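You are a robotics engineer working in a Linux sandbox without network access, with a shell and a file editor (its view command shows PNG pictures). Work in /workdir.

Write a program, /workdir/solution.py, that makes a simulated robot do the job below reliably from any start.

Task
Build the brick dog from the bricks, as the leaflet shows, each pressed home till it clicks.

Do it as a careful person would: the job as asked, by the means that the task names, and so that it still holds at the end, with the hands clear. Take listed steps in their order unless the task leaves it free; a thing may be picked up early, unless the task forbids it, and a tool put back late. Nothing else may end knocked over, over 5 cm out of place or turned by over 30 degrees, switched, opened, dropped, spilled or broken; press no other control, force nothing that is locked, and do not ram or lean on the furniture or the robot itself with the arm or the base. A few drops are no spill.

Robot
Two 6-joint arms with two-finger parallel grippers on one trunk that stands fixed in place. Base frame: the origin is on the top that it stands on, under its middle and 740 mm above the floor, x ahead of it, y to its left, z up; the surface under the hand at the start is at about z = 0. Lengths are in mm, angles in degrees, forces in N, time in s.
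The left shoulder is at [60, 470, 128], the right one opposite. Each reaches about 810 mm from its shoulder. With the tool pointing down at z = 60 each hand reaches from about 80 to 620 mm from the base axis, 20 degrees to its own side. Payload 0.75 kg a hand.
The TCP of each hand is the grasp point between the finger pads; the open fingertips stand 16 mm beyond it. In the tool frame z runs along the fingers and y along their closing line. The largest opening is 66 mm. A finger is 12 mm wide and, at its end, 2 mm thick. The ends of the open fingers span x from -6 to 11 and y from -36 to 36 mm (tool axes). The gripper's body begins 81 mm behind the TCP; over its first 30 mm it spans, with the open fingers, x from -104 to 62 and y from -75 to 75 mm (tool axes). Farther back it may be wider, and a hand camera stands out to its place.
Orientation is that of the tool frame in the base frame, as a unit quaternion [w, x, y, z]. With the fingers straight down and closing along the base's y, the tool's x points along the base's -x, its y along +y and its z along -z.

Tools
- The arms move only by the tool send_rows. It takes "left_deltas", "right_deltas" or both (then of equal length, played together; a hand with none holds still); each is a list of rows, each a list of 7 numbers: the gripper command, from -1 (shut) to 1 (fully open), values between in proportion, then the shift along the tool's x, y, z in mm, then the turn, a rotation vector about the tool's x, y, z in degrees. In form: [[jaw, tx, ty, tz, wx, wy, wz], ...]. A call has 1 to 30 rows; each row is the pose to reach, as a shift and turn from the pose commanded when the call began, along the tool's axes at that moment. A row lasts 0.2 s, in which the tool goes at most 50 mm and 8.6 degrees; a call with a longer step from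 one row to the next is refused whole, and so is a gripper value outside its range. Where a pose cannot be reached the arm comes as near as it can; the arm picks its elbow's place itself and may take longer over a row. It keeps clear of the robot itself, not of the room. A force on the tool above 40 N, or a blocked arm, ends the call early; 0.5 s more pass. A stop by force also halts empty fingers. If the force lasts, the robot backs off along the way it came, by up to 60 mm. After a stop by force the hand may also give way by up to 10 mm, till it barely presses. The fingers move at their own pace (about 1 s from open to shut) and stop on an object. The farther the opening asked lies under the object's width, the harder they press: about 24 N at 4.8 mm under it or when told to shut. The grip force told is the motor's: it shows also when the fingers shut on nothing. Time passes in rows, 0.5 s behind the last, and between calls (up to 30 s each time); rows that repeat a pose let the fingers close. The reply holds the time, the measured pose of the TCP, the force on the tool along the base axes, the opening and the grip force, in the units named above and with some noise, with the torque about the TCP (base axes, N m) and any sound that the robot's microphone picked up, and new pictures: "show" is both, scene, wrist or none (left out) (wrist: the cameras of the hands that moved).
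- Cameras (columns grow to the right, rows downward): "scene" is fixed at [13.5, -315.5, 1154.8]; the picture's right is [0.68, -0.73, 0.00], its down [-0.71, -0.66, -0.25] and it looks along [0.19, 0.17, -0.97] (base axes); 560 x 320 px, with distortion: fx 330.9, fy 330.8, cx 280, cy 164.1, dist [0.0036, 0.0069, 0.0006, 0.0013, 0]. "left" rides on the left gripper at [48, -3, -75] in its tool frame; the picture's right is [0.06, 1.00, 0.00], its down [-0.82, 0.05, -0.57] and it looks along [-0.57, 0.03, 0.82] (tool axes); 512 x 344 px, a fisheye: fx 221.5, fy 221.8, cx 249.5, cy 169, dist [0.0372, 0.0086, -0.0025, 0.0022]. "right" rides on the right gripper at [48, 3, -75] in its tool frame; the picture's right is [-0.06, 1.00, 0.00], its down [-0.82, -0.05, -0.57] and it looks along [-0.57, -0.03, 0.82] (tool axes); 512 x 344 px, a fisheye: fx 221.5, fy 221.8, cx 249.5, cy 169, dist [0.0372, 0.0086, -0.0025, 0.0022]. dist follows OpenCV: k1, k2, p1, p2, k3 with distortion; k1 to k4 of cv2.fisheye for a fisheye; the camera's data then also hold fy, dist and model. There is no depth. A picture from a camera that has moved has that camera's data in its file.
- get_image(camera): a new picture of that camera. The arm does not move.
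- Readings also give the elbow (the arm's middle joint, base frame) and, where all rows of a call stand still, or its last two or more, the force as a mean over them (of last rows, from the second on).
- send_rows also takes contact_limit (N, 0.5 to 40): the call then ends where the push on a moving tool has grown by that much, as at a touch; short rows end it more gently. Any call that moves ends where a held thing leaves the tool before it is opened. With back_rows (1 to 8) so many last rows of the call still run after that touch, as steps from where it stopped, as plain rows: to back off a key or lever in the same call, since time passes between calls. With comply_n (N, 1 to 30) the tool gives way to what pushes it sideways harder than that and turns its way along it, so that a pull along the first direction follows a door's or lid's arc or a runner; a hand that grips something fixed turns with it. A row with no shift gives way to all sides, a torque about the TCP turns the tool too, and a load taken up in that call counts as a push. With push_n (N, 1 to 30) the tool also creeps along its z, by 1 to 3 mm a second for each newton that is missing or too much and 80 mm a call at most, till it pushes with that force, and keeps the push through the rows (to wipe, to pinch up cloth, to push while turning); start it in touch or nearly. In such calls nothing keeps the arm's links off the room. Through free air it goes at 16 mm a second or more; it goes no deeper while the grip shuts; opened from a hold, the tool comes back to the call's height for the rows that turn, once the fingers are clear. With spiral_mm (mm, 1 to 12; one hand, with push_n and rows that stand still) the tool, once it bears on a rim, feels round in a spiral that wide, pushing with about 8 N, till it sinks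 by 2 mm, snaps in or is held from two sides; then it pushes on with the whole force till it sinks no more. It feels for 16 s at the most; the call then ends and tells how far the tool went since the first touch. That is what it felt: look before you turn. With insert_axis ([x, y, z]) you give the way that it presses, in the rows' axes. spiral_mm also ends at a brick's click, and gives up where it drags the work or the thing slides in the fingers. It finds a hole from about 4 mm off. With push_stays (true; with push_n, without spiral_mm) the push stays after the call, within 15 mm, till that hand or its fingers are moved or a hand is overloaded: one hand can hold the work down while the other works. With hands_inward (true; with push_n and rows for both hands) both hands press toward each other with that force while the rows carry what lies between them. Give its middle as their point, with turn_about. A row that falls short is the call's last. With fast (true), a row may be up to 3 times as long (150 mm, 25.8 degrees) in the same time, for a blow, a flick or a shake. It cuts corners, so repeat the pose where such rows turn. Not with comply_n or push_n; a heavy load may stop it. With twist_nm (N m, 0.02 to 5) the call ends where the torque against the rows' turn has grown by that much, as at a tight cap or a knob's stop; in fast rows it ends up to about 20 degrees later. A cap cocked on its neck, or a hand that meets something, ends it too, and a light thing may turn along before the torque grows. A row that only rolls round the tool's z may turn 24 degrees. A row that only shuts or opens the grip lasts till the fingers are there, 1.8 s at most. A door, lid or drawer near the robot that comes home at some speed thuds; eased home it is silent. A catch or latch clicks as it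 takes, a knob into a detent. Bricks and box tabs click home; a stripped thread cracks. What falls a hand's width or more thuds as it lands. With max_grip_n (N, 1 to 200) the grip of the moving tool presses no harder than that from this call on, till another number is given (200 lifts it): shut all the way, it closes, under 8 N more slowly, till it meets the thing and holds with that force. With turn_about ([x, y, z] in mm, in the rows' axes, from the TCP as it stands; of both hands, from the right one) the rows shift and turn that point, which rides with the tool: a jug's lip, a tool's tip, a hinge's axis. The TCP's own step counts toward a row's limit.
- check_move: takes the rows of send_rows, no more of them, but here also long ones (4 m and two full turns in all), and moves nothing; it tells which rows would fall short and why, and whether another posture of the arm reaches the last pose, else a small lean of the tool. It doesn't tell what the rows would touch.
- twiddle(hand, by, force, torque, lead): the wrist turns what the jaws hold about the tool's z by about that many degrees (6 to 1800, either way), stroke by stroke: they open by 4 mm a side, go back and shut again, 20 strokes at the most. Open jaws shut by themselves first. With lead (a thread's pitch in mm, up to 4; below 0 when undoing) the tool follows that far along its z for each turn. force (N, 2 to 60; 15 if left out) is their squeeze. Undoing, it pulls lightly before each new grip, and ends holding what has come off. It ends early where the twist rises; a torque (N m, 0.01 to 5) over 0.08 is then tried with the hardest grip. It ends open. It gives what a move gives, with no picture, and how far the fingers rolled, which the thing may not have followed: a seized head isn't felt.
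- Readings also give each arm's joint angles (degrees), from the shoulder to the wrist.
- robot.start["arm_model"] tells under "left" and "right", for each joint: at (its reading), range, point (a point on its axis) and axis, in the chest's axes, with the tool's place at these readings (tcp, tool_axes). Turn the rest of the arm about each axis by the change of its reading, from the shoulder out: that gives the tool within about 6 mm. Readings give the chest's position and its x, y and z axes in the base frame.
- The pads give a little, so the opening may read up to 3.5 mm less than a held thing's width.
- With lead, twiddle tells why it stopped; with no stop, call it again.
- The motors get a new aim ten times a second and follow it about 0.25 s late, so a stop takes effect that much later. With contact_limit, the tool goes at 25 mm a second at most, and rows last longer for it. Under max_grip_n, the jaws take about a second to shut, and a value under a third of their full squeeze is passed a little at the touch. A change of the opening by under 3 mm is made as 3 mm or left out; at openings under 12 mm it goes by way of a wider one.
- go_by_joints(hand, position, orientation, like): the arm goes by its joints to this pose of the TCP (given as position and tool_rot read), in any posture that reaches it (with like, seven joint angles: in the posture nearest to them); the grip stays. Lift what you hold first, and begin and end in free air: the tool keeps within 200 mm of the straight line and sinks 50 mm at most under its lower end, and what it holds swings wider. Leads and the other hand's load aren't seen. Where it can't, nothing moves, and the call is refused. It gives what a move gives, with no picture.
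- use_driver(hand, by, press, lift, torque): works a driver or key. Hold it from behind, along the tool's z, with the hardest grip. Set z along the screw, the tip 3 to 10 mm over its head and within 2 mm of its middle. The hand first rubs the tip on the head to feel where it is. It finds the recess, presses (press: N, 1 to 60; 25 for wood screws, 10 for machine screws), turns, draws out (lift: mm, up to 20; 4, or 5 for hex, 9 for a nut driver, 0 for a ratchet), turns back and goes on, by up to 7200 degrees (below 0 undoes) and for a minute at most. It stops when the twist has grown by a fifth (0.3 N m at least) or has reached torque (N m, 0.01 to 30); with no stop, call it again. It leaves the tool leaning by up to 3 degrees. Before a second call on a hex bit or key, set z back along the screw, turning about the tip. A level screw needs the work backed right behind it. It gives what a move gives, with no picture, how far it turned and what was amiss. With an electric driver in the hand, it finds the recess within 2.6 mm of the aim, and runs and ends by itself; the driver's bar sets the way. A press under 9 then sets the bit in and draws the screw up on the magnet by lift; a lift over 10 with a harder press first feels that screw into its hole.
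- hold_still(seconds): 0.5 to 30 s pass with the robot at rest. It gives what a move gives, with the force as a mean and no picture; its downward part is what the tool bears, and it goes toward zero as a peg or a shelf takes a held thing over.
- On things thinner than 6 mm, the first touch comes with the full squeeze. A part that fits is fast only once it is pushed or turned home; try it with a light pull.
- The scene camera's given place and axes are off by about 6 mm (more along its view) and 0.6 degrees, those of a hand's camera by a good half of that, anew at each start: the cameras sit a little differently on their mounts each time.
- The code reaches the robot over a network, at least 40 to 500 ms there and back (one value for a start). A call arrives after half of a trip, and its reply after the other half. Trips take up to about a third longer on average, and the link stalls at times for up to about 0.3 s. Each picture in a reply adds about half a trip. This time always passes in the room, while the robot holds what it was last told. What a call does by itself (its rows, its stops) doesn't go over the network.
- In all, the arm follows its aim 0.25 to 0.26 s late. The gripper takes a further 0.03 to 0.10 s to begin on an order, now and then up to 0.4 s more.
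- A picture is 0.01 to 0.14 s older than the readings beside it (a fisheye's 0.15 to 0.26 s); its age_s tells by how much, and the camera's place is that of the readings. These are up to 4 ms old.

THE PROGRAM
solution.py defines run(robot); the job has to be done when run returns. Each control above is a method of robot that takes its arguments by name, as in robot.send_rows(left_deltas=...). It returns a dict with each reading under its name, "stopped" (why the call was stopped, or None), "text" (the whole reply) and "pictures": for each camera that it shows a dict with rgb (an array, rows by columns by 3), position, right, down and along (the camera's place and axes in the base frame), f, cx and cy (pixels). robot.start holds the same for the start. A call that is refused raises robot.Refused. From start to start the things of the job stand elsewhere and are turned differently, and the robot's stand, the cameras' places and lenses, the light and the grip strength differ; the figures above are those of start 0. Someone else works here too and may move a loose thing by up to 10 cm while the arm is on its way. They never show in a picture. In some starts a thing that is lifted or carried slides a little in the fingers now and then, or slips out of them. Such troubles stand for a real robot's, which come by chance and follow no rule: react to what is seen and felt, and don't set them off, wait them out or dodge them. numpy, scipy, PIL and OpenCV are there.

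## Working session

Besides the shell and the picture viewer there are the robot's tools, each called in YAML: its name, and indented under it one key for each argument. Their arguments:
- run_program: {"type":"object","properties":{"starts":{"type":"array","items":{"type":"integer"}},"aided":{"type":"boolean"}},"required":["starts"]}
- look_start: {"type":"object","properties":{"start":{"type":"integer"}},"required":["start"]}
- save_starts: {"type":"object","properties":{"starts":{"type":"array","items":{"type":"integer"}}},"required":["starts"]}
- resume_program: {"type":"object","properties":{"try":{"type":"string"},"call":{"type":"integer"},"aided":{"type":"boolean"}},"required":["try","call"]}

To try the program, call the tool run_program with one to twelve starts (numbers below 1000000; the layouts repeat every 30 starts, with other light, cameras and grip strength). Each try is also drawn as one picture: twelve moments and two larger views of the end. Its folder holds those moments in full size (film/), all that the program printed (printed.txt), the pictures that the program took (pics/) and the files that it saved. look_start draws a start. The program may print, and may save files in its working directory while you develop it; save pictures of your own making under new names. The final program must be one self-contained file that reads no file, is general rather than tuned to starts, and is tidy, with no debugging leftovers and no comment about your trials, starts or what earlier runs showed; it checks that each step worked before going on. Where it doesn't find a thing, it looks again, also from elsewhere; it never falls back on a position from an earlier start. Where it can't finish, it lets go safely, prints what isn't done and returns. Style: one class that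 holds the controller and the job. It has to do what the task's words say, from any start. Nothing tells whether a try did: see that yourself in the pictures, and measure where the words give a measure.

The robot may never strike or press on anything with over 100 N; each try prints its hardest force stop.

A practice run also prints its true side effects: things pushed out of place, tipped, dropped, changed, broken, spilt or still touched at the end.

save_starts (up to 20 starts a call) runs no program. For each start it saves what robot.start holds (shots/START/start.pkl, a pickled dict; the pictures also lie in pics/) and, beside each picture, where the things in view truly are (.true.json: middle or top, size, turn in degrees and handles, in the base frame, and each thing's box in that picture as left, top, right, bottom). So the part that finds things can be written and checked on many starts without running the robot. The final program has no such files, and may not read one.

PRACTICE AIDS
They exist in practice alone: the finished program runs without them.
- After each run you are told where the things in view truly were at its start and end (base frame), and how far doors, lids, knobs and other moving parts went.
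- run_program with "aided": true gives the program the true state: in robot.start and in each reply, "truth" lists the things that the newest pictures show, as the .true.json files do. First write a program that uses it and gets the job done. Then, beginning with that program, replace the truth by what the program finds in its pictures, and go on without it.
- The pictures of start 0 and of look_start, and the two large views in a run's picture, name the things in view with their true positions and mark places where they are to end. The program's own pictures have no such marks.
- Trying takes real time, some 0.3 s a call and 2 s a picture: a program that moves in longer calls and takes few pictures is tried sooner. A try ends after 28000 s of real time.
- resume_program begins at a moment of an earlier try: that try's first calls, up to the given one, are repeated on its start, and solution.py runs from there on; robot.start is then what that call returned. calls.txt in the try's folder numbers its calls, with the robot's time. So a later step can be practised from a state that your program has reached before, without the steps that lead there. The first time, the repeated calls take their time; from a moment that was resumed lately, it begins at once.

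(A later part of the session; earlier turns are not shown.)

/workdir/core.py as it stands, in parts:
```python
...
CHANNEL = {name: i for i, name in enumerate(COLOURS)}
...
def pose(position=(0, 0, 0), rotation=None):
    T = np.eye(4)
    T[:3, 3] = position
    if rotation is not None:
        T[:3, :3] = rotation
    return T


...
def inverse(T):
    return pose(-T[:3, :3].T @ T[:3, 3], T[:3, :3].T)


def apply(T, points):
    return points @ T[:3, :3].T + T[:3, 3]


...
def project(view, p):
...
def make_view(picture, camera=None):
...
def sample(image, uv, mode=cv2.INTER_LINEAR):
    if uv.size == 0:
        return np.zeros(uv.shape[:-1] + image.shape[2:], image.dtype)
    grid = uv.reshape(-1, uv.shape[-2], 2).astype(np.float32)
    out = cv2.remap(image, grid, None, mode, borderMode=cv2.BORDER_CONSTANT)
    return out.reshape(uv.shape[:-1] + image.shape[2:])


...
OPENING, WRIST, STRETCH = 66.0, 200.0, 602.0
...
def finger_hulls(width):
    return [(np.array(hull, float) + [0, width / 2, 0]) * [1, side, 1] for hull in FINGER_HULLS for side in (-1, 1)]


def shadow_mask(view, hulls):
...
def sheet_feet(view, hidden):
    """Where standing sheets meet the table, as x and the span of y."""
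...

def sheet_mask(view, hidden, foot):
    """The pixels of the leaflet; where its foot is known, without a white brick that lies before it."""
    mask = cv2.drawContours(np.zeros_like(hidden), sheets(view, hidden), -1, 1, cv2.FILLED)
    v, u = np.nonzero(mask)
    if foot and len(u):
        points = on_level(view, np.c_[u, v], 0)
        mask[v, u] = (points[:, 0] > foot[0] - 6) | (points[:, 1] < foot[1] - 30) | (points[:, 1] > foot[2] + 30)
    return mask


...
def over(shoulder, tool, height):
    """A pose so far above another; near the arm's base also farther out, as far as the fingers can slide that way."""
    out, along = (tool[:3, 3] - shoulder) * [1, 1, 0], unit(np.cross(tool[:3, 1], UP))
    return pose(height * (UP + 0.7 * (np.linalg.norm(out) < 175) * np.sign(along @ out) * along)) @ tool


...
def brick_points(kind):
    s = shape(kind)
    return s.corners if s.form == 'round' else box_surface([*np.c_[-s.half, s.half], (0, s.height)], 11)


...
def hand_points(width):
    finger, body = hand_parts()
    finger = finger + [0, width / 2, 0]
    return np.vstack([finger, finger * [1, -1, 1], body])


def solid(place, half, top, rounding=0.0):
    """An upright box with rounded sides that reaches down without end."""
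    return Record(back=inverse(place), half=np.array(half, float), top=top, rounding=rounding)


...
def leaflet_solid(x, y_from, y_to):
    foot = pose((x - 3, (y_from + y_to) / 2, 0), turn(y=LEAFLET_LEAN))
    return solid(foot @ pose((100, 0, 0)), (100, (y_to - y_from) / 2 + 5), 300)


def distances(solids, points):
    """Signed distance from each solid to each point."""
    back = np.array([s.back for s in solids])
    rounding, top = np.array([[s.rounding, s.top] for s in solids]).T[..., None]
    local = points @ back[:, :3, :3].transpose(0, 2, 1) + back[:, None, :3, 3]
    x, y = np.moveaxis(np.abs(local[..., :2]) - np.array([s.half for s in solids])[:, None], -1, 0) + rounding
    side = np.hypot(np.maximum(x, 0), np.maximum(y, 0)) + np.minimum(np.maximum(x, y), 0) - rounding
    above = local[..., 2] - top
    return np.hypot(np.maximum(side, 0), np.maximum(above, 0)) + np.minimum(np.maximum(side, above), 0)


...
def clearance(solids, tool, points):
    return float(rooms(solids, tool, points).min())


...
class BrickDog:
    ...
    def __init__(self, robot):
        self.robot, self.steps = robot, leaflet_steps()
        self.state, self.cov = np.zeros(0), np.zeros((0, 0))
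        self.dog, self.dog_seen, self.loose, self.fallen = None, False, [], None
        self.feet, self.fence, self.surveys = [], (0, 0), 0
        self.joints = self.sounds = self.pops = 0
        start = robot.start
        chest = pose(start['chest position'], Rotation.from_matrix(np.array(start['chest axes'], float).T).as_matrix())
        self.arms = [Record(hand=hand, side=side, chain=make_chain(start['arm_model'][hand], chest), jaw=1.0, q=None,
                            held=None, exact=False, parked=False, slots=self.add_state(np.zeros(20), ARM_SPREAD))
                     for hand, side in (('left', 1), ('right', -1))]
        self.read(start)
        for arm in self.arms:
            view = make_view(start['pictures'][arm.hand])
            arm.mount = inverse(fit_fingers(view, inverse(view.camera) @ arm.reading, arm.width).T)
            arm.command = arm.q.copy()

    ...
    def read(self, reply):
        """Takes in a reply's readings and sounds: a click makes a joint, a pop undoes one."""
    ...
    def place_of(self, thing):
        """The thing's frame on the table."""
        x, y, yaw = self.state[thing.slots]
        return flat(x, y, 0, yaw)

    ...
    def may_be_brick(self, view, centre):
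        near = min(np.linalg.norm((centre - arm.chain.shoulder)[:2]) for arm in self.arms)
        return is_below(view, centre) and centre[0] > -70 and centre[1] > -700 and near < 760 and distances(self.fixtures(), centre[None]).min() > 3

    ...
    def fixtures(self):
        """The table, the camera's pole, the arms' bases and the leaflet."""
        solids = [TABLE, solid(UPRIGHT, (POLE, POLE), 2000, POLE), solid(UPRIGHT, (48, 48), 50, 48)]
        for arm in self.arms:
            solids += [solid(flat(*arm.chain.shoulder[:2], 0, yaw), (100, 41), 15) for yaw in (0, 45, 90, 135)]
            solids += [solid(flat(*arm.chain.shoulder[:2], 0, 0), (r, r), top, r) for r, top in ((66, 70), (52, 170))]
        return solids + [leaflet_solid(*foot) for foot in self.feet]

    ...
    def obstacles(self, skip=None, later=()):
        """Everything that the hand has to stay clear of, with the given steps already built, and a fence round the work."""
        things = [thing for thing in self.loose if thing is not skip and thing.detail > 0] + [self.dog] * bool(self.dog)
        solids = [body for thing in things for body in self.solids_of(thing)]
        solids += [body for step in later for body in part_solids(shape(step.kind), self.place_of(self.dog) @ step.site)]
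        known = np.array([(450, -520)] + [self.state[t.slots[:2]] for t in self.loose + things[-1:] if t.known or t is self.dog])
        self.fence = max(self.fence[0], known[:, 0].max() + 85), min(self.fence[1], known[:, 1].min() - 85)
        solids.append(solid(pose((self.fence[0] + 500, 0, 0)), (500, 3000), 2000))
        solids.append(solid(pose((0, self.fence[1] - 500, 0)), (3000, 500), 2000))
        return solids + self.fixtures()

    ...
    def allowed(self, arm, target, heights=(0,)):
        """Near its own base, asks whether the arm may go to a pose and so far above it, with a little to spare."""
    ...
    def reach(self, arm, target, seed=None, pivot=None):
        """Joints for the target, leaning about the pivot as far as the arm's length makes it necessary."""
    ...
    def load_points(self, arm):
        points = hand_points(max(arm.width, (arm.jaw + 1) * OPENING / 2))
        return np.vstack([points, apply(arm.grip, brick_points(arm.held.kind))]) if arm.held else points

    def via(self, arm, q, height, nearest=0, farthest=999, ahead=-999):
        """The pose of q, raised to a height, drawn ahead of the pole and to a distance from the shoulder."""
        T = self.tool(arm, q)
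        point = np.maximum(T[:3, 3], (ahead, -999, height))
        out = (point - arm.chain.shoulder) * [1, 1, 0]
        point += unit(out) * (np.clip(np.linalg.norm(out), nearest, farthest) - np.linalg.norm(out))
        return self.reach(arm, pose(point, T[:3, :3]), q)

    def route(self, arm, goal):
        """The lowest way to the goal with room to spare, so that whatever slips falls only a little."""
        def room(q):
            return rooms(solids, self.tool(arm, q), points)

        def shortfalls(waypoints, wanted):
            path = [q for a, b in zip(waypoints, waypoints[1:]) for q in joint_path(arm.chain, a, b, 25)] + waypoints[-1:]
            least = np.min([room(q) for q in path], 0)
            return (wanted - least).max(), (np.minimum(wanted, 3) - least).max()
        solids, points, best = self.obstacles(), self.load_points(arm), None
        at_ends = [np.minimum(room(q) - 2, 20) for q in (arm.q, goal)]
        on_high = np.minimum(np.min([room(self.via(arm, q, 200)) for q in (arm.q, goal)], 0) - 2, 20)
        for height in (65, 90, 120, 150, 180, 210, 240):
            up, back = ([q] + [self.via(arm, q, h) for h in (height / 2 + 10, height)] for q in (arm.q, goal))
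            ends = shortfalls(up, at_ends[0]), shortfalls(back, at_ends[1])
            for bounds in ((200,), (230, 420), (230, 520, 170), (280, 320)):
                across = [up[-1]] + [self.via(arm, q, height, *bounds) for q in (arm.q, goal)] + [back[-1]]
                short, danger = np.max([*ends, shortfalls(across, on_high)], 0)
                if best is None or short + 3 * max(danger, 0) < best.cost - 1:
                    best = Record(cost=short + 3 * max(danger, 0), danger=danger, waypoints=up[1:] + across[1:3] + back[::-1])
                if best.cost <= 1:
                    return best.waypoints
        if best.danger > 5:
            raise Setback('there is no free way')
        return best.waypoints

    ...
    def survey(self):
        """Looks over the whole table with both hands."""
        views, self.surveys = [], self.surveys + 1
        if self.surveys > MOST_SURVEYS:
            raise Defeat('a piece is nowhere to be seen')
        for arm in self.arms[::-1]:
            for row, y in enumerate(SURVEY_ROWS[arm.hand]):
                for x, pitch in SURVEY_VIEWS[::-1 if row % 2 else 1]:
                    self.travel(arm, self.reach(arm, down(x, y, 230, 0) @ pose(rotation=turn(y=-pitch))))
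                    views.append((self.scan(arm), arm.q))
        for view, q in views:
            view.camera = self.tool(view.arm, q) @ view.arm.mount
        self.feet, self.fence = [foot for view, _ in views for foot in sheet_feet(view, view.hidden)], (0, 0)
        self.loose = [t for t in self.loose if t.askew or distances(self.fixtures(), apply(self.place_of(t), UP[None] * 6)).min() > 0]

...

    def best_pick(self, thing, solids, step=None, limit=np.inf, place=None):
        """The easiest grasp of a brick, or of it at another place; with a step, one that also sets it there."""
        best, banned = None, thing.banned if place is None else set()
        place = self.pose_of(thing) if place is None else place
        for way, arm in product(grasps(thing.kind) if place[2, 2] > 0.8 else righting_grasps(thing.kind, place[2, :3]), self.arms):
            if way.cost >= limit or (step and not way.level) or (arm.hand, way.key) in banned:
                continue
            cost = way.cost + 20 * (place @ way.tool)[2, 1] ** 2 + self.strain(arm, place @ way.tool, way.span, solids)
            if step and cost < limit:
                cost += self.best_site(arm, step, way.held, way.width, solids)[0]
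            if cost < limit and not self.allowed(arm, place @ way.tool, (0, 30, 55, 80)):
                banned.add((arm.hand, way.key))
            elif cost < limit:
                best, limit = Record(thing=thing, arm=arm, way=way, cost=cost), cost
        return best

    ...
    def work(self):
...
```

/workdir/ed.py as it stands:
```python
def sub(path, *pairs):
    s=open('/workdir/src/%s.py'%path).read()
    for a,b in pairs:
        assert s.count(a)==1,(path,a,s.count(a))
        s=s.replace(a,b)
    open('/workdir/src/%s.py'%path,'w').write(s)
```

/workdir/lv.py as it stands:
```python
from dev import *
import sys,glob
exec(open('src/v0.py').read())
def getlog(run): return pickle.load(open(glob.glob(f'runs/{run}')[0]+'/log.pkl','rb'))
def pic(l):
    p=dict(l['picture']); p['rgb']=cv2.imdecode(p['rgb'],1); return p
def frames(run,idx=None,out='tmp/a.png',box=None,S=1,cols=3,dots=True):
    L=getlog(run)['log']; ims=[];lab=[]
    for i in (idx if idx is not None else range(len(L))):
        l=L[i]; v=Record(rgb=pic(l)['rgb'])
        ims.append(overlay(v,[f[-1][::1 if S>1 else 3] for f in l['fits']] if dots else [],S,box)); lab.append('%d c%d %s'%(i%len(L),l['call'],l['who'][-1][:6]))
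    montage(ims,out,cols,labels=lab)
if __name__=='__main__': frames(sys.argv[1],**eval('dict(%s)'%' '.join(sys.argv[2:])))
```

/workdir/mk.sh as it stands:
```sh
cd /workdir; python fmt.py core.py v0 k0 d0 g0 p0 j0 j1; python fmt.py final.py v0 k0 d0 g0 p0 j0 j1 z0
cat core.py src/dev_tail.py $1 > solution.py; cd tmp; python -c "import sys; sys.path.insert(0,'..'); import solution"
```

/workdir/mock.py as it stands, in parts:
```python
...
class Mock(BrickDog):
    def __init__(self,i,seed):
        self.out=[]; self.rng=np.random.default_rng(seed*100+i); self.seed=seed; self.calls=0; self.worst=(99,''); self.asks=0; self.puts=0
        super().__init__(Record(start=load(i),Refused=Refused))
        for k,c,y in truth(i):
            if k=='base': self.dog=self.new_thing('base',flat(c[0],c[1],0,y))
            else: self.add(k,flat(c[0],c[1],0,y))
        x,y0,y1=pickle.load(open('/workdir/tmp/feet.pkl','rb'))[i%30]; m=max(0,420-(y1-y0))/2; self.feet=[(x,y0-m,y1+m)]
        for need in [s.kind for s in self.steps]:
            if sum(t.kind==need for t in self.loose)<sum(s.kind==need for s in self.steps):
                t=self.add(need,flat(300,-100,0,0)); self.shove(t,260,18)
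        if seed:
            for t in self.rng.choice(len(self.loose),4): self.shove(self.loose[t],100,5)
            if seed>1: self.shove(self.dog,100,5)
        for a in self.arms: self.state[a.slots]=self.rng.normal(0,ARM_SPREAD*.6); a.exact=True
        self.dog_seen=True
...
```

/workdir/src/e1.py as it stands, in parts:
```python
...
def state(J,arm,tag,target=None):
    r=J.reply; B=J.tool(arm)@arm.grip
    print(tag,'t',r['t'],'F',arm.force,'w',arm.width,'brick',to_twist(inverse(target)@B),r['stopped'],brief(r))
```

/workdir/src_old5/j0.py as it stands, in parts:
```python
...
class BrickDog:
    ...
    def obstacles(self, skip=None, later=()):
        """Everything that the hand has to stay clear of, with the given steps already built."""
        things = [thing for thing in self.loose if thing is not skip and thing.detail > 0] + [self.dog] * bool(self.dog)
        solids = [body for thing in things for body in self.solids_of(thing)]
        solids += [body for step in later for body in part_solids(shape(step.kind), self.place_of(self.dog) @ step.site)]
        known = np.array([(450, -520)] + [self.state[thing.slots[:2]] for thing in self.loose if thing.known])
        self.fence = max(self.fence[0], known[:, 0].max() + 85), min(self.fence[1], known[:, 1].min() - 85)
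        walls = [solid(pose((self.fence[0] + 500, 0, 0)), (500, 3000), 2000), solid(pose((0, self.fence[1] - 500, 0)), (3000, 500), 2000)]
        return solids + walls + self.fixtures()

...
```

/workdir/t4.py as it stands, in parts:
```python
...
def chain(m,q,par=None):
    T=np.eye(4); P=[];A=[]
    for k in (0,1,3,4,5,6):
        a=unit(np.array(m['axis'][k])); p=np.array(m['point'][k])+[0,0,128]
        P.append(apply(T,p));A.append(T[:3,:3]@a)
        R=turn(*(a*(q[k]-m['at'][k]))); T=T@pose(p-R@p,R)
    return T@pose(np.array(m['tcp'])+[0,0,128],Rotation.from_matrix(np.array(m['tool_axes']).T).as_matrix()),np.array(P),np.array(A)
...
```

View /workdir/tmp/a.png

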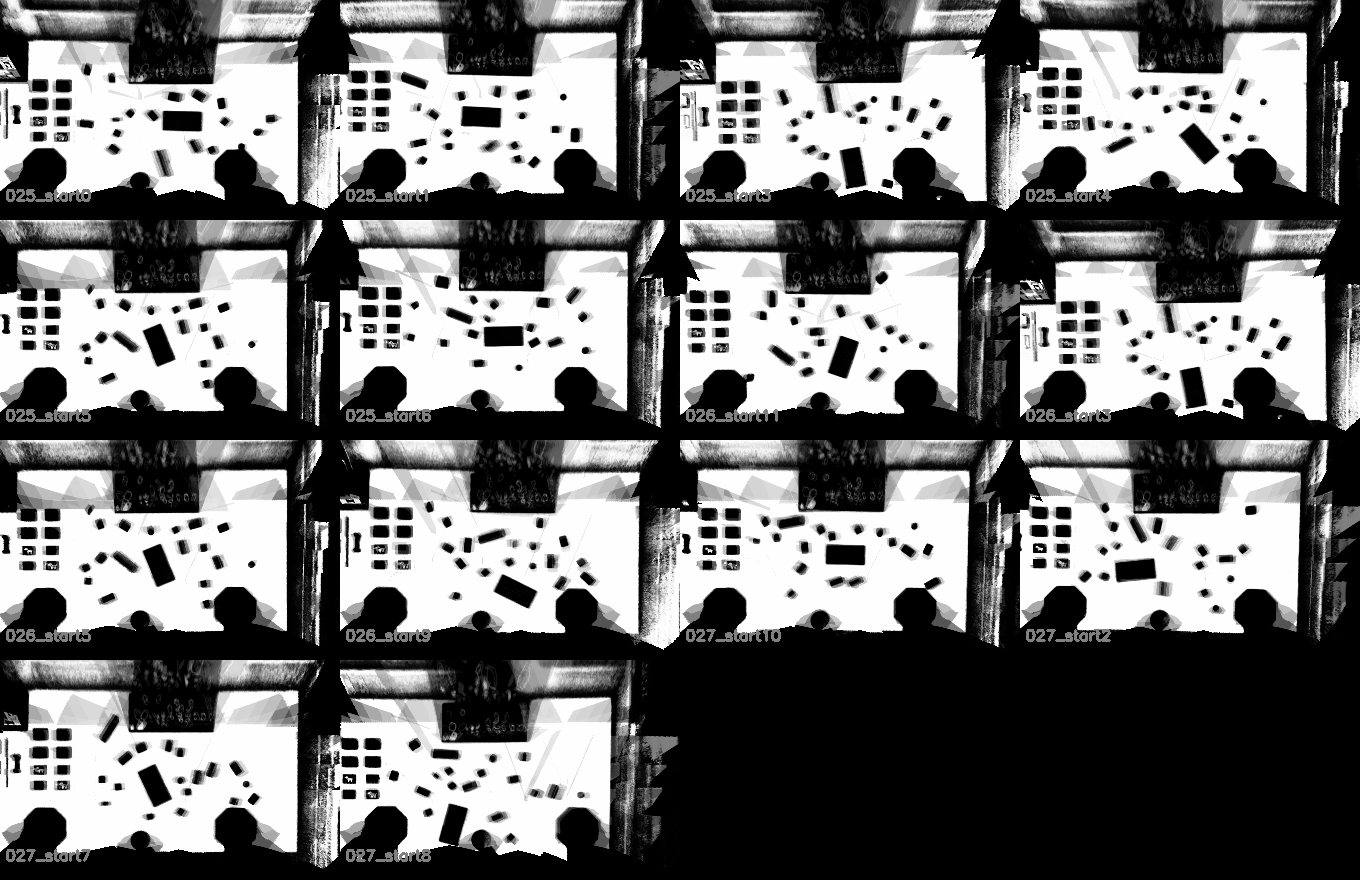

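```bash
cd /workdir && cp -r src src_old7 && cat > e.py <<'E'
from ed import sub
sub('d0',('''def sheet_mask(''','''def table_reach(views, line, outward):
    """How far the bare table goes on from a line of points, in the given direction."""
    points, bare, seen = line + np.arange(0, 500, 5)[:, None, None] * outward, 0, 1e-3
    for view in views:
        uv, clear = project(view, apply(inverse(view.camera), points)), np.float32(view.usable & (view.hidden == 0))
        bare, seen = bare + sample(clear * view.colour[CHANNEL['wood']], uv), seen + sample(clear, uv)
    return 5 * np.argmin(np.r_[(bare / seen).mean(1) > 0.25, False])

def table_corner(views):
    """Where the table ends ahead and to the right."""
    return (520 + table_reach(views, np.linspace((520, -560, 0), (520, 400, 0), 60), np.array([1, 0, 0])),
            -590 - table_reach(views, np.linspace((180, -590, 0), (520, -590, 0), 40), np.array([0, -1, 0])))

def sheet_mask('''))
sub('g0',('''def distances(''','''def wall_solids(x, y):
    return [solid(pose((x + 495, 0, 0)), (500, 3000), 2000), solid(pose((0, y - 495, 0)), (3000, 500), 2000)]

def distances('''))
sub('j0',('self.feet, self.fence, self.surveys = [], (0, 0), 0','self.feet, self.walls, self.surveys = [], [], 0'),
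('centre[0] > -70 and centre[1] > -700 and near < 760 and','centre[0] > -70 and centre[1] > -790 and near < 760 and'),
('''"""The table, the camera's pole, the arms' bases and the leaflet."""''','''"""The table, the camera's pole, the arms' bases, the walls and the leaflet."""'''),
('return solids + [leaflet_solid(*foot) for foot in self.feet]','return solids + self.walls + [leaflet_solid(*foot) for foot in self.feet]'),
(''', with the given steps already built, and a fence round the work."""''',''', with the given steps already built."""'''),
('''        known = np.array([(450, -520)] + [self.state[t.slots[:2]] for t in self.loose + things[-1:] if t.known or t is self.dog])
        self.fence = max(self.fence[0], known[:, 0].max() + 85), min(self.fence[1], known[:, 1].min() - 85)
        solids.append(solid(pose((self.fence[0] + 500, 0, 0)), (500, 3000), 2000))
        solids.append(solid(pose((0, self.fence[1] - 500, 0)), (3000, 500), 2000))
''',''),
('''        solids, points, best = self.obstacles(), self.load_points(arm), None
        at_ends = [np.minimum(room(q) - 2, 20) for q in (arm.q, goal)]
        on_high = np.minimum(np.min([room(self.via(arm, q, 200)) for q in (arm.q, goal)], 0) - 2, 20)
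        for height in (65, 90, 120, 150, 180, 210, 240):
            up, back = ([q] + [self.via(arm, q, h) for h in (height / 2 + 10, height)] for q in (arm.q, goal))
            ends = shortfalls(up, at_ends[0]), shortfalls(back, at_ends[1])
            for bounds in ((200,), (230, 420), (230, 520, 170), (280, 320)):
                across = [up[-1]] + [self.via(arm, q, height, *bounds) for q in (arm.q, goal)] + [back[-1]]
''','''        solids, points, best = self.obstacles(), self.load_points(arm), None
        at_ends = [np.minimum(room(q) - 2, 20) for q in (arm.q, goal)]
        on_high = np.minimum(np.min([room(self.via(arm, q, 200)) for q in (arm.q, goal)], 0) - 2, 20)
        for height in (65, 90, 120, 150, 180, 210, 240):
            up, back = ([q] + [self.via(arm, q, h) for h in (height / 2 + 10, height)] for q in (arm.q, goal))
            ends = shortfalls(up, at_ends[0]), shortfalls(back, at_ends[1])
            for bounds in ((200,), (230, 420), (230, 520, 170), (280, 320)):
                across = [up[-1]] + [self.via(arm, q, height, *bounds) for q in (arm.q, goal)] + [back[-1]]
'''),
('''        """The pose of q, raised to a height, drawn ahead of the pole and to a distance from the shoulder."""''',
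 '''        """The pose of q, raised to a height, drawn ahead of the pole and to a distance from the shoulder, if that can be."""'''),
('''        return self.reach(arm, pose(point, T[:3, :3]), q)
''','''        try:
            return self.reach(arm, pose(point, T[:3, :3]), q)
        except Setback:
            return q
'''))
sub('j1',('''        self.feet, self.fence = [foot for view, _ in views for foot in sheet_feet(view, view.hidden)], (0, 0)
''','''        self.feet = [foot for view, _ in views for foot in sheet_feet(view, view.hidden)]
        self.walls = wall_solids(*table_corner([view for view, _ in views]))
'''),
('''            if cost < limit and not self.allowed(arm, place @ way.tool, (0, 30, 55, 80)):
''','''            if cost < limit and not self.is_approachable(arm, place @ way.tool, solids):
'''),
('''    def best_pick(self''','''    def is_approachable(self, arm, tool, solids):
        high = over(arm.chain.shoulder, tool, 80)
        return clearance(solids, high, hand_points(OPENING)) > 0 and self.allowed(arm, tool, (0, 30, 55, 80))

    def best_pick(self'''))
s=open('mock.py').read()
s=s.replace("m=max(0,420-(y1-y0))/2; self.feet=[(x,y0-m,y1+m)]","""m=max(0,420-(y1-y0))
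        for k in (.5,.8,.2,1,0):
            self.feet=[(x,y0-m*k,y1+m*(1-k))]
            if min(distances([leaflet_solid(*self.feet[0])],apply(self.place_of(t),brick_points(t.kind))).min() for t in self.loose)>8: break
        self.walls=wall_solids(x+200,min(self.feet[0][1]-415,min(self.state[t.slots[1]] for t in self.loose)-160))""")
open('mock.py','w').write(s)
E
python e.py && sh mk.sh && export OMP_NUM_THREADS=1 OPENBLAS_NUM_THREADS=1 && cat > edge.py <<'E'
from lv import *
from core import *
for run in [r[5:] for r in sorted(glob.glob('runs/02[5-7]_*'))]:
    L=getlog(run)['log']; V=[]
    for l in [l for l in L if 'survey' in l['who']][:20]:
        v=make_view(pic(l),l['camera']); v.hidden=shadow_mask(v,[apply(l['tool'],h) for h in finger_hulls(l['width'])]); V.append(v)
    print(run,table_corner(V),np.round(L[-1].get('foot') or 0))
E
python edge.py; (time python mock.py "range(30)" "[1]") 2>&1 | cut -c1-260
```

```text
025_start0 (np.int64(695), np.int64(-790)) 0
025_start1 (np.int64(740), np.int64(-685)) 0
025_start3 (np.int64(700), np.int64(-830)) 0
025_start4 (np.int64(745), np.int64(-735)) 0
025_start5 (np.int64(755), np.int64(-735)) 0
025_start6 (np.int64(760), np.int64(-740)) 0
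026_start11 (np.int64(745), np.int64(-690)) [ 530. -686. 1129.]
026_start3 (np.int64(700), np.int64(-830)) [ 481. -876.  990.]
026_start5 (np.int64(755), np.int64(-735)) [ 538. -731.  855.]
026_start9 (np.int64(755), np.int64(-795)) [ 539. -848. 1013.]
027_start10 (np.int64(755), np.int64(-740)) [ 539. -733.  858.]
027_start2 (np.int64(760), np.int64(-695)) [ 533. -709.  812.]
027_start7 (np.int64(750), np.int64(-790)) [ 540. -785.  846.]
027_start8 (np.int64(710), np.int64(-655)) [ 490. -637. 1080.]
(0, 1) puts 4 asks 81 worst (7.3, 14) cpu 25 
(1, 1) puts 1 asks 24 worst (5.0, 7) cpu 21 
(2, 1) puts 5 asks 20 worst (4.9, 14) cpu 27 
(3, 1) puts 3 asks 150 worst (7.8, 17) cpu 21 
(4, 1) puts 4 asks 277 worst (4.9, 15) cpu 26 
(5, 1) puts 3 asks 65 worst (6.7, 16) cpu 23 
(6, 1) puts 3 asks 12 worst (6.7, 14) cpu 29 
(7, 1) puts 2 asks 165 worst (6.7, 16) cpu 29 
(8, 1) puts 8 asks 20 worst (7.5, 16) cpu 32 
(9, 1) puts 5 asks 329 worst (7.4, 14) cpu 26 
(10, 1) puts 4 asks 12 worst (6.8, 17) cpu 24 
(11, 1) puts 4 asks 8 worst (7.1, 16) cpu 23 
(12, 1) puts 1 asks 249 worst (7.3, 8) cpu 27 
(13, 1) puts 2 asks 39 worst (6.5, 16) cpu 20 
(14, 1) puts 1 asks 176 worst (6.8, 14) cpu 28 
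(15, 1) puts 2 asks 36 worst (4.8, 7) cpu 27 
(16, 1) puts 4 asks 27 worst (4.1, 7) cpu 24 
(17, 1) puts 5 asks 123 worst (7.2, 14) cpu 23 
(18, 1) puts 4 asks 4 worst (3.9, 8) cpu 73 
(19, 1) puts 2 asks 32 worst (7.4, 8) cpu 19 
(20, 1) puts 3 asks 8 worst (7.3, 16) cpu 23 
(21, 1) puts 2 asks 12 worst (4.7, 7) cpu 27 
(22, 1) puts 1 asks 37 worst (3.7, 8) cpu 31 
(23, 1) puts 4 asks 33 worst (7.1, 7) cpu 29 
(24, 1) puts 1 asks 4 worst (7.0, 17) cpu 25 
(25, 1) puts 0 asks 14 worst (5.4, 14) cpu 29 
(26, 1) puts 5 asks 28 worst (5.7, 16) cpu 31 
(27, 1) puts 4 asks 32 worst (6.8, 17) cpu 24 
(28, 1) puts 3 asks 181 worst (6.7, 17) cpu 23 
(29, 1) puts 4 asks 69 worst (6.8, 14) cpu 27 

real	6m55.048s
user	13m34.910s
sys	0m0.970s
```

```bash
cd /workdir && export OMP_NUM_THREADS=1 OPENBLAS_NUM_THREADS=1 && (nohup python mock.py "range(30)" "[2]" > tmp/mock2.txt 2>&1 &)
```

```text
(no output)
```

run_program:
  starts: [7,8,0,4,17,28]
  aided: true

```text
start 7: the program ran to its end; ended at 1273 s after 541 calls; force stops 0; side effects: none; picture: runs/029_start7/film.png
truly, at the start (base frame, mm): green base plate middle [271.0, -68.0, 5.0], turned 26.0 degrees; white two-by-four brick middle [310.0, -280.0, 12.0], turned 168.0 degrees; white two-by-four brick middle [347.0, -350.0, 12.0], turned -22.0 degrees; red round brick middle [296.0, -194.0, 12.0], turned -145.0 degrees; orange two-by-two brick middle [143.0, -199.0, 12.0], turned -124.0 degrees; orange two-by-two brick middle [195.0, -459.0, 12.0], turned 161.0 degrees; white two-by-eight brick middle [542.0, 154.0, 12.0], turned -32.0 degrees; orange two-by-two brick middle [431.0, -193.0, 12.0], turned -94.0 degrees; black two-by-three brick middle [463.0, -135.0, 12.0],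 turned 168.0 degrees; orange two-by-three brick middle [453.0, -1.0, 12.0], turned -66.0 degrees; orange two-by-two sloped brick middle [299.0, 191.0, 12.0], turned 90.0 degrees; blue two-by-three building plate middle [207.0, -559.0, 5.0], turned -39.0 degrees; white one-by-two brick middle [183.0, 174.0, 12.0], turned 97.0 degrees; white two-by-four brick middle [354.0, -471.0, 12.0], turned -146.0 degrees; orange two-by-four brick middle [402.0, 77.0, 12.0], turned 131.0 degrees; black round plate middle [280.0, -522.0, 5.0], turned -73.0 degrees
truly, at the end (base frame, mm): green base plate middle [276.0, -68.0, 5.0], turned 27.0 degrees; white two-by-four brick middle [304.0, -53.0, 101.0], turned -153.0 degrees; white two-by-four brick middle [304.0, -53.0, 18.0], turned 117.0 degrees; red round brick middle [347.0, -32.0, 18.0], turned -153.0 degrees; orange two-by-two brick middle [219.0, -97.0, 37.0], turned -63.0 degrees; orange two-by-two brick middle [218.0, -97.0, 76.0], turned -153.0 degrees; white two-by-eight brick middle [261.0, -75.0, 57.0], turned 27.0 degrees; orange two-by-two brick middle [304.0, -53.0, 37.0], turned -63.0 degrees; black two-by-three brick middle [254.0, -79.0, 76.0], turned 27.0 degrees; orange two-by-three brick middle [297.0, -57.0, 76.0], turned 27.0 degrees; orange two-by-two sloped brick middle [219.0, -97.0, 95.0], turned 27.0 degrees; blue two-by-three building plate middle [297.0, -57.0, 89.0], turned 27.0 degrees; white one-by-two brick middle [211.0, -100.0, 114.0], turned 117.0 degrees; white two-by-four brick middle [219.0, -97.0, 18.0], turned -63.0 degrees; orange two-by-four brick middle [290.0, -61.0, 121.0], turned 117.0 degrees; black round plate middle [319.0, -46.0, 114.0], turned -63.0 degrees
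The dog is built, and every piece has been pressed home.
parts 18 joints 18 sounds 18 t 1272.7 cpu 123

start 8: the program ran to its end; ended at 1493 s after 614 calls; force stops 0; side effects: none; picture: runs/029_start8/film.png
truly, at the start (base frame, mm): green base plate middle [74.0, 140.0, 5.0], turned 165.0 degrees; white two-by-four brick middle [118.0, -81.0, 12.0], turned -65.0 degrees; white two-by-four brick middle [237.0, -351.0, 12.0], turned -21.0 degrees; red round brick middle [397.0, -50.0, 12.0], turned 40.0 degrees; orange two-by-two brick middle [230.0, -263.0, 12.0], turned -28.0 degrees; orange two-by-two brick middle [403.0, -205.0, 12.0], turned -96.0 degrees; white two-by-eight brick middle [415.0, 180.0, 12.0], turned 87.0 degrees; orange two-by-two brick middle [13.0, -146.0, 12.0], turned -134.0 degrees; black two-by-three brick middle [309.0, 432.0, 12.0], turned -16.0 degrees; orange two-by-three brick middle [461.0, 333.0, 12.0], turned -57.0 degrees; orange two-by-two sloped brick middle [337.0, 162.0, 12.0], turned -54.0 degrees; blue two-by-three building plate middle [297.0, -155.0, 5.0], turned -77.0 degrees; white one-by-two brick middle [311.0, 224.0, 12.0], turned -129.0 degrees; white two-by-four brick middle [261.0, 61.0, 12.0], turned -69.0 degrees; orange two-by-four brick middle [234.0, 290.0, 12.0], turned 67.0 degrees; black round plate middle [223.0, -488.0, 5.0], turned 179.0 degrees
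truly, at the end (base frame, mm): green base plate middle [65.0, 147.0, 5.0], turned 166.0 degrees; white two-by-four brick middle [96.0, 139.0, 18.0], turned -104.0 degrees; white two-by-four brick middle [96.0, 139.0, 101.0], turned 166.0 degrees; red round brick middle [142.0, 128.0, 18.0], turned 76.0 degrees; orange two-by-two brick middle [96.0, 139.0, 37.0], turned -14.0 degrees; orange two-by-two brick middle [80.0, 143.0, 140.0], turned -104.0 degrees; white two-by-eight brick middle [49.0, 150.0, 57.0], turned 166.0 degrees; orange two-by-two brick middle [2.0, 162.0, 76.0], turned -104.0 degrees; black two-by-three brick middle [41.0, 152.0, 76.0], turned -14.0 degrees; orange two-by-two sloped brick middle [2.0, 162.0, 95.0], turned -14.0 degrees; white one-by-two brick middle [-5.0, 164.0, 114.0], turned -103.0 degrees; white two-by-four brick middle [2.0, 162.0, 18.0], turned -104.0 degrees; orange two-by-four brick middle [80.0, 143.0, 121.0], turned 76.0 degrees; black round plate middle [111.0, 135.0, 114.0], turned -14.0 degrees; orange two-by-two brick middle [2.0, 162.0, 37.0], turned -104.0 degrees; black two-by-two sloped brick middle [73.0, 112.0, 140.0], turned -104.0 degrees
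The dog is built, and every piece has been pressed home.
parts 18 joints 18 sounds 18 t 1493.2 cpu 100

start 0: the program ran to its end; ended at 1493 s after 850 calls; force stops 1, the hardest at 41 N; side effects: none; picture: runs/029_start0/film.png
truly, at the start (base frame, mm): green base plate middle [302.0, -206.0, 5.0], turned 89.0 degrees; white two-by-four brick middle [417.0, -166.0, 12.0], turned 79.0 degrees; white two-by-four brick middle [180.0, -271.0, 12.0], turned 28.0 degrees; red round brick middle [248.0, -575.0, 12.0], turned -33.0 degrees; orange two-by-two brick middle [161.0, -353.0, 12.0], turned -154.0 degrees; orange two-by-two brick middle [300.0, -417.0, 12.0], turned 51.0 degrees; white two-by-eight brick middle [100.0, -116.0, 12.0], turned 19.0 degrees; orange two-by-two brick middle [314.0, -637.0, 12.0], turned -177.0 degrees; black two-by-three brick middle [162.0, 131.0, 12.0], turned 53.0 degrees; orange two-by-three brick middle [327.0, -61.0, 12.0], turned 41.0 degrees; orange two-by-two sloped brick middle [240.0, 117.0, 12.0], turned 65.0 degrees; blue two-by-three building plate middle [389.0, -401.0, 5.0], turned -170.0 degrees; white one-by-two brick middle [303.0, 122.0, 12.0], turned -92.0 degrees; white two-by-four brick middle [423.0, -288.0, 12.0], turned -121.0 degrees; orange two-by-four brick middle [282.0, 270.0, 12.0], turned 83.0 degrees; black round plate middle [178.0, -500.0, 5.0], turned 95.0 degrees
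truly, at the end (base frame, mm): green base plate middle [291.0, -214.0, 5.0], turned 90.0 degrees; white two-by-four brick middle [290.0, -182.0, 101.0], turned 90.0 degrees; white two-by-four brick middle [291.0, -182.0, 18.0], turned 0.0 degrees; red round brick middle [291.0, -134.0, 18.0], turned 90.0 degrees; orange two-by-two brick middle [290.0, -198.0, 140.0], turned 90.0 degrees; orange two-by-two brick middle [291.0, -182.0, 37.0], turned 90.0 degrees; white two-by-eight brick middle [290.0, -230.0, 57.0], turned 90.0 degrees; orange two-by-two brick middle [290.0, -278.0, 37.0], turned -180.0 degrees; black two-by-three brick middle [290.0, -238.0, 76.0], turned 90.0 degrees; orange two-by-three brick middle [290.0, -190.0, 76.0], turned 90.0 degrees; orange two-by-two sloped brick middle [290.0, -278.0, 95.0], turned 90.0 degrees; blue two-by-three building plate middle [290.0, -190.0, 89.0], turned -90.0 degrees; white one-by-two brick middle [290.0, -286.0, 114.0], turned -180.0 degrees; white two-by-four brick middle [290.0, -278.0, 18.0], turned 180.0 degrees; orange two-by-four brick middle [290.0, -198.0, 121.0], turned 0.0 degrees; black round plate middle [290.0, -166.0, 114.0], turned -180.0 degrees
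The dog is built, and every piece has been pressed home.
parts 18 joints 18 sounds 18 t 1493.2 cpu 115

start 4: the program ran to its end; ended at 1513 s after 1039 calls; force stops 0; side effects: none; picture: runs/029_start4/film.png
truly, at the start (base frame, mm): green base plate middle [186.0, -194.0, 5.0], turned 41.0 degrees; white two-by-four brick middle [441.0, -153.0, 12.0], turned 99.0 degrees; white two-by-four brick middle [356.0, -229.0, 12.0], turned 88.0 degrees; red round brick middle [214.0, -452.0, 12.0], turned 74.0 degrees; orange two-by-two brick middle [116.0, -357.0, 12.0], turned -138.0 degrees; orange two-by-two brick middle [421.0, -227.0, 12.0], turned 16.0 degrees; white two-by-eight brick middle [177.0, 196.0, 12.0], turned -64.0 degrees; orange two-by-two brick middle [217.0, -328.0, 12.0], turned -72.0 degrees; black two-by-three brick middle [372.0, -119.0, 12.0], turned -110.0 degrees; orange two-by-three brick middle [425.0, 113.0, 12.0], turned -48.0 degrees; orange two-by-two sloped brick middle [273.0, 260.0, 12.0], turned 170.0 degrees; blue two-by-three building plate middle [316.0, -375.0, 5.0], turned -116.0 degrees; white one-by-two brick middle [252.0, 61.0, 12.0], turned -158.0 degrees; white two-by-four brick middle [461.0, -404.0, 12.0], turned 157.0 degrees; orange two-by-four brick middle [276.0, 345.0, 12.0], turned -174.0 degrees; black round plate middle [393.0, -511.0, 5.0], turned -130.0 degrees
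truly, at the end (base frame, mm): green base plate middle [181.0, -205.0, 5.0], turned 41.0 degrees; white two-by-four brick middle [205.0, -184.0, 18.0], turned 132.0 degrees; white two-by-four brick middle [205.0, -184.0, 101.0], turned 42.0 degrees; red round brick middle [241.0, -152.0, 18.0], turned 131.0 degrees; orange two-by-two brick middle [133.0, -248.0, 76.0], turned -138.0 degrees; orange two-by-two brick middle [133.0, -248.0, 37.0], turned 41.0 degrees; white two-by-eight brick middle [169.0, -216.0, 57.0], turned -138.0 degrees; orange two-by-two brick middle [192.0, -194.0, 140.0], turned 132.0 degrees; black two-by-three brick middle [163.0, -221.0, 76.0], turned -139.0 degrees; orange two-by-three brick middle [199.0, -189.0, 76.0], turned -139.0 degrees; orange two-by-two sloped brick middle [133.0, -248.0, 95.0], turned 42.0 degrees; blue two-by-three building plate middle [199.0, -189.0, 89.0], turned -138.0 degrees; white one-by-two brick middle [127.0, -253.0, 114.0], turned 132.0 degrees; white two-by-four brick middle [133.0, -248.0, 18.0], turned -49.0 degrees; orange two-by-four brick middle [193.0, -195.0, 121.0], turned 132.0 degrees; black round plate middle [217.0, -173.0, 114.0], turned -48.0 degrees
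The dog is built, and every piece has been pressed home.
parts 18 joints 18 sounds 20 t 1513.0 cpu 121

start 17: the program ran to its end; ended at 1939 s after 1088 calls; force stops 1, the hardest at 40 N; side effects: none; picture: runs/029_start17/film.png
truly, at the start (base frame, mm): green base plate middle [296.0, -186.0, 5.0], turned -94.0 degrees; white two-by-four brick middle [451.0, -70.0, 12.0], turned 171.0 degrees; white two-by-four brick middle [400.0, -323.0, 12.0], turned -115.0 degrees; red round brick middle [206.0, -136.0, 12.0], turned -12.0 degrees; orange two-by-two brick middle [389.0, -128.0, 12.0], turned 150.0 degrees; orange two-by-two brick middle [205.0, -357.0, 12.0], turned -2.0 degrees; white two-by-eight brick middle [444.0, 129.0, 12.0], turned -102.0 degrees; orange two-by-two brick middle [425.0, -229.0, 12.0], turned 111.0 degrees; black two-by-three brick middle [296.0, 170.0, 12.0], turned -180.0 degrees; orange two-by-three brick middle [282.0, 268.0, 12.0], turned -14.0 degrees; orange two-by-two sloped brick middle [60.0, 160.0, 12.0], turned -104.0 degrees; blue two-by-three building plate middle [177.0, -532.0, 5.0], turned -100.0 degrees; white one-by-two brick middle [253.0, -27.0, 12.0], turned -32.0 degrees; white two-by-four brick middle [328.0, -477.0, 12.0], turned 52.0 degrees; orange two-by-four brick middle [349.0, -6.0, 12.0], turned 174.0 degrees; black round plate middle [176.0, -615.0, 5.0], turned 14.0 degrees
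truly, at the end (base frame, mm): green base plate middle [269.0, -196.0, 5.0], turned -93.0 degrees; white two-by-four brick middle [271.0, -164.0, 101.0], turned 87.0 degrees; white two-by-four brick middle [266.0, -260.0, 18.0], turned 177.0 degrees; red round brick middle [273.0, -116.0, 18.0], turned -3.0 degrees; orange two-by-two brick middle [270.0, -164.0, 37.0], turned 87.0 degrees; orange two-by-two brick middle [270.0, -179.0, 140.0], turned -3.0 degrees; white two-by-eight brick middle [268.0, -212.0, 57.0], turned -93.0 degrees; orange two-by-two brick middle [266.0, -260.0, 76.0], turned 87.0 degrees; black two-by-three brick middle [268.0, -220.0, 76.0], turned 87.0 degrees; orange two-by-three brick middle [270.0, -172.0, 76.0], turned -93.0 degrees; orange two-by-two sloped brick middle [266.0, -260.0, 95.0], turned 87.0 degrees; blue two-by-three building plate middle [270.0, -172.0, 89.0], turned 87.0 degrees; white one-by-two brick middle [266.0, -267.0, 114.0], turned -3.0 degrees; white two-by-four brick middle [270.0, -164.0, 18.0], turned -3.0 degrees; orange two-by-four brick middle [270.0, -180.0, 121.0], turned 177.0 degrees; black round plate middle [271.0, -148.0, 114.0], turned 177.0 degrees
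The dog is built, and every piece has been pressed home.
parts 18 joints 18 sounds 22 t 1938.9 cpu 175

start 28: the program ran to its end; ended at 1521 s after 676 calls; force stops 1, the hardest at 44 N; side effects: none; picture: runs/029_start28/film.png
truly, at the start (base frame, mm): green base plate middle [334.0, -134.0, 5.0], turned 90.0 degrees; white two-by-four brick middle [82.0, -621.0, 12.0], turned 169.0 degrees; white two-by-four brick middle [408.0, -537.0, 12.0], turned -88.0 degrees; red round brick middle [367.0, -462.0, 12.0], turned -9.0 degrees; orange two-by-two brick middle [451.0, -262.0, 12.0], turned 108.0 degrees; orange two-by-two brick middle [243.0, -460.0, 12.0], turned 103.0 degrees; white two-by-eight brick middle [224.0, -358.0, 12.0], turned 10.0 degrees; orange two-by-two brick middle [483.0, -327.0, 12.0], turned -166.0 degrees; black two-by-three brick middle [528.0, 47.0, 12.0], turned 150.0 degrees; orange two-by-three brick middle [340.0, -280.0, 12.0], turned -150.0 degrees; orange two-by-two sloped brick middle [494.0, 136.0, 12.0], turned 90.0 degrees; blue two-by-three building plate middle [304.0, -559.0, 5.0], turned 147.0 degrees; white one-by-two brick middle [121.0, 57.0, 12.0], turned 123.0 degrees; white two-by-four brick middle [503.0, -518.0, 12.0], turned -84.0 degrees; orange two-by-four brick middle [464.0, -191.0, 12.0], turned 34.0 degrees; black round plate middle [277.0, -673.0, 5.0], turned -27.0 degrees
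truly, at the end (base frame, mm): green base plate middle [332.0, -132.0, 5.0], turned 91.0 degrees; white two-by-four brick middle [331.0, -100.0, 101.0], turned -89.0 degrees; white two-by-four brick middle [333.0, -196.0, 18.0], turned 1.0 degrees; red round brick middle [330.0, -52.0, 18.0], turned 1.0 degrees; orange two-by-two brick middle [333.0, -196.0, 37.0], turned 1.0 degrees; orange two-by-two brick middle [331.0, -100.0, 37.0], turned -179.0 degrees; white two-by-eight brick middle [332.0, -148.0, 57.0], turned 91.0 degrees; orange two-by-two brick middle [331.0, -116.0, 140.0], turned 91.0 degrees; black two-by-three brick middle [332.0, -156.0, 76.0], turned -89.0 degrees; orange two-by-three brick middle [331.0, -108.0, 76.0], turned 91.0 degrees; orange two-by-two sloped brick middle [333.0, -196.0, 95.0], turned 91.0 degrees; blue two-by-three building plate middle [331.0, -108.0, 89.0], turned -89.0 degrees; white one-by-two brick middle [334.0, -204.0, 114.0], turned -179.0 degrees; white two-by-four brick middle [331.0, -100.0, 18.0], turned 1.0 degrees; orange two-by-four brick middle [331.0, -116.0, 121.0], turned 1.0 degrees; black round plate middle [331.0, -84.0, 114.0], turned 91.0 degrees
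The dog is built, and every piece has been pressed home.
parts 18 joints 18 sounds 24 t 1520.7 cpu 114
```

View /workdir/runs/029_start28/film.png

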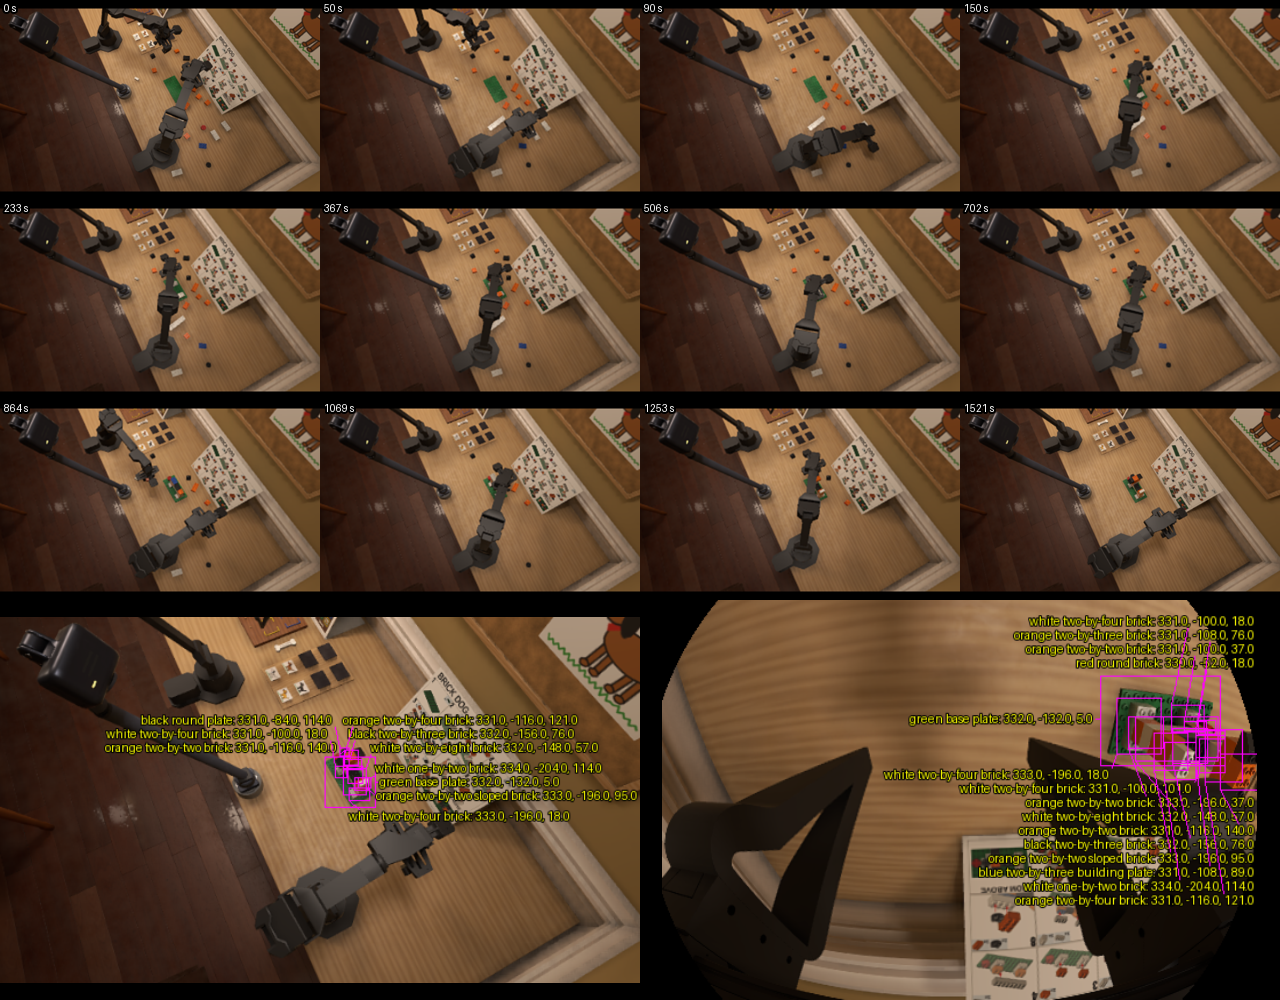

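```bash
cd /workdir && cp -r src src_ok029 && cat tmp/mock2.txt | cut -c1-250 | grep -v "cpu [0-9]* $"; for s in 7 8 0 4 17 28; do echo == $s; grep -E "SETBACK|reply|UNSEEN|rejected|TOP PRESS|fallen|gone|moved|SURVEYED|FLIP" runs/029_start$s/dev.txt | cut -c1-200 | head -30; done
```

```text
(4, 2) puts 5 asks 204 worst (7.9, 13) cpu 37 BODY ['<genexpr>', 'shake_in'] -3 x1
(9, 2) puts 3 asks 316 worst (8.1, 14) cpu 31 BODY ['attach', 'touch_down'] -4 x1; BODY ['release', 'set_jaw'] -4 x1
== 7
[25 72] SURVEYED known 18 unknown 15 foot [ 542. -790.  729.]
[216 501]   dog moved [271.26 -75.9  386.2 ] [275.9  -73.36  26.4 ]
[354 807] TOP PRESS 11 standing [-0.36 -0.15  0.53 -0.45  0.73 -0.14]
[515 1202] SETBACK there is no way to grasp the black slope
== 8
[8 18]   dog moved [ 75.35 125.26 164.63] [ 80.98 133.43 164.77]
[25 74] SURVEYED known 18 unknown 12 foot [ 489. -710. 1093.]
[587 1430]   dog moved [ 77.26 142.23 706.06] [ 73.49 145.64 -14.12]
== 0
[25 70] SURVEYED known 18 unknown 12 foot [ 483. -875. 1012.]
[388 661]   reply ['stopped in row 6 (left hand): the force on the tool passed its limit at 41 N (the readings are from after the stop); the commanded pose is now the measured one']
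[388 661] SETBACK a move was stopped
== 4
[25 70] SURVEYED known 18 unknown 15 foot [ 538. -733.  799.]
[126 168]   gone white 2x4 [ 339.76 -251.15   86.57] False
[870 1148]   reply ['heard: pop']
[872 1156] TOP PRESS 13 standing [-0.2  -0.02  0.12 -0.07  0.61 -0.15]
[885 1180] TOP PRESS 14 standing [ 0.81 -0.18 -2.54 -0.58  0.61 -0.26]
[893 1203]   reply ['heard: click']
[1008 1434]   reply ['heard: thud']
[1010 1441] TOP PRESS 17 standing None
[1010 1441] SETBACK the black slope has come off again
[1011 1446]   fallen? (array([  71.54, -147.76,   16.44]), array([-0.94, -0.16, -0.3 , 16.92]), 0.66, np.float64(5.0))
[1012 1450]   fallen? (array([  63.69, -144.58,    7.82]), array([-0.  ,  0.  ,  1.  , -1.78]), 0.59, np.float64(5.5))
== 17
[25 71] SURVEYED known 18 unknown 13 foot [ 524. -785.  992.]
[68 152] TOP PRESS 0 standing [-0.13  0.24  0.1   0.36  0.29 -0.12]
[422 776]   reply ['heard: pop']
[424 780] TOP PRESS 8 standing [ 0.33 -0.23 -1.27 -0.5   0.4   0.  ]
[541 970] SETBACK the fingers missed the orange slope
[560 1006] SETBACK the fingers missed the orange slope
[579 1043] SETBACK the fingers missed the orange slope
[592 1064] SETBACK there is no way to grasp the orange slope
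[630 1118] SETBACK the fingers missed the orange slope
[656 1156] SETBACK there is no way to grasp the orange slope
[665 1165] SETBACK there is no way to grasp the orange slope
[681 1192] SETBACK the fingers missed the orange slope
[697 1216] SETBACK the fingers missed the orange slope
[708 1233] SETBACK there is no way to grasp the orange slope
[793 1385] SETBACK the fingers do not get down beside the white 2x4
[831 1451] TOP PRESS 11 standing [-0.19  0.09  0.1   0.3   0.56 -0.03]
[843 1473]   reply ['heard: click', 'stopped in row 1 (right hand): the force on the tool passed its limit at 40 N (the readings are from after the stop); the commanded pose is now the measured one']
[1074 1905]   reply ['heard: pop']
[1077 1913] TOP PRESS 15 standing [ 0.05 -0.18  0.11 -0.95 -0.51 -0.54]
== 28
[25 71] SURVEYED known 18 unknown 13 foot [ 532. -912.  681.]
[97 222]   reply ['heard: pop']
[100 227] TOP PRESS 2 standing [ 0.22  0.09 -0.44  0.83  0.29 -0.39]
[159 339]   dog moved [ 336.44 -137.53  449.73] [ 335.53 -131.29   89.35]
[471 1050]   reply ['heard: pop']
[473 1054] TOP PRESS 12 standing [-0.18 -0.1   0.04  0.39  0.33 -0.12]
[479 1072]   reply ['heard: click']
[489 1084]   reply ['stopped in row 1 (right hand): the force on the tool passed its limit at 44 N (the readings are from after the stop); the commanded pose is now the measured one']
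[530 1165] TOP PRESS 13 standing [ 0.88  0.06  3.27  0.06 -0.35 -0.25]
[639 1426]   gone black slope [145.75   1.77 -90.51] False
[665 1494]   reply ['heard: pop']
[668 1502] TOP PRESS 15 standing [-0.18 -0.27  0.2  -1.17  0.21 -0.43]
```

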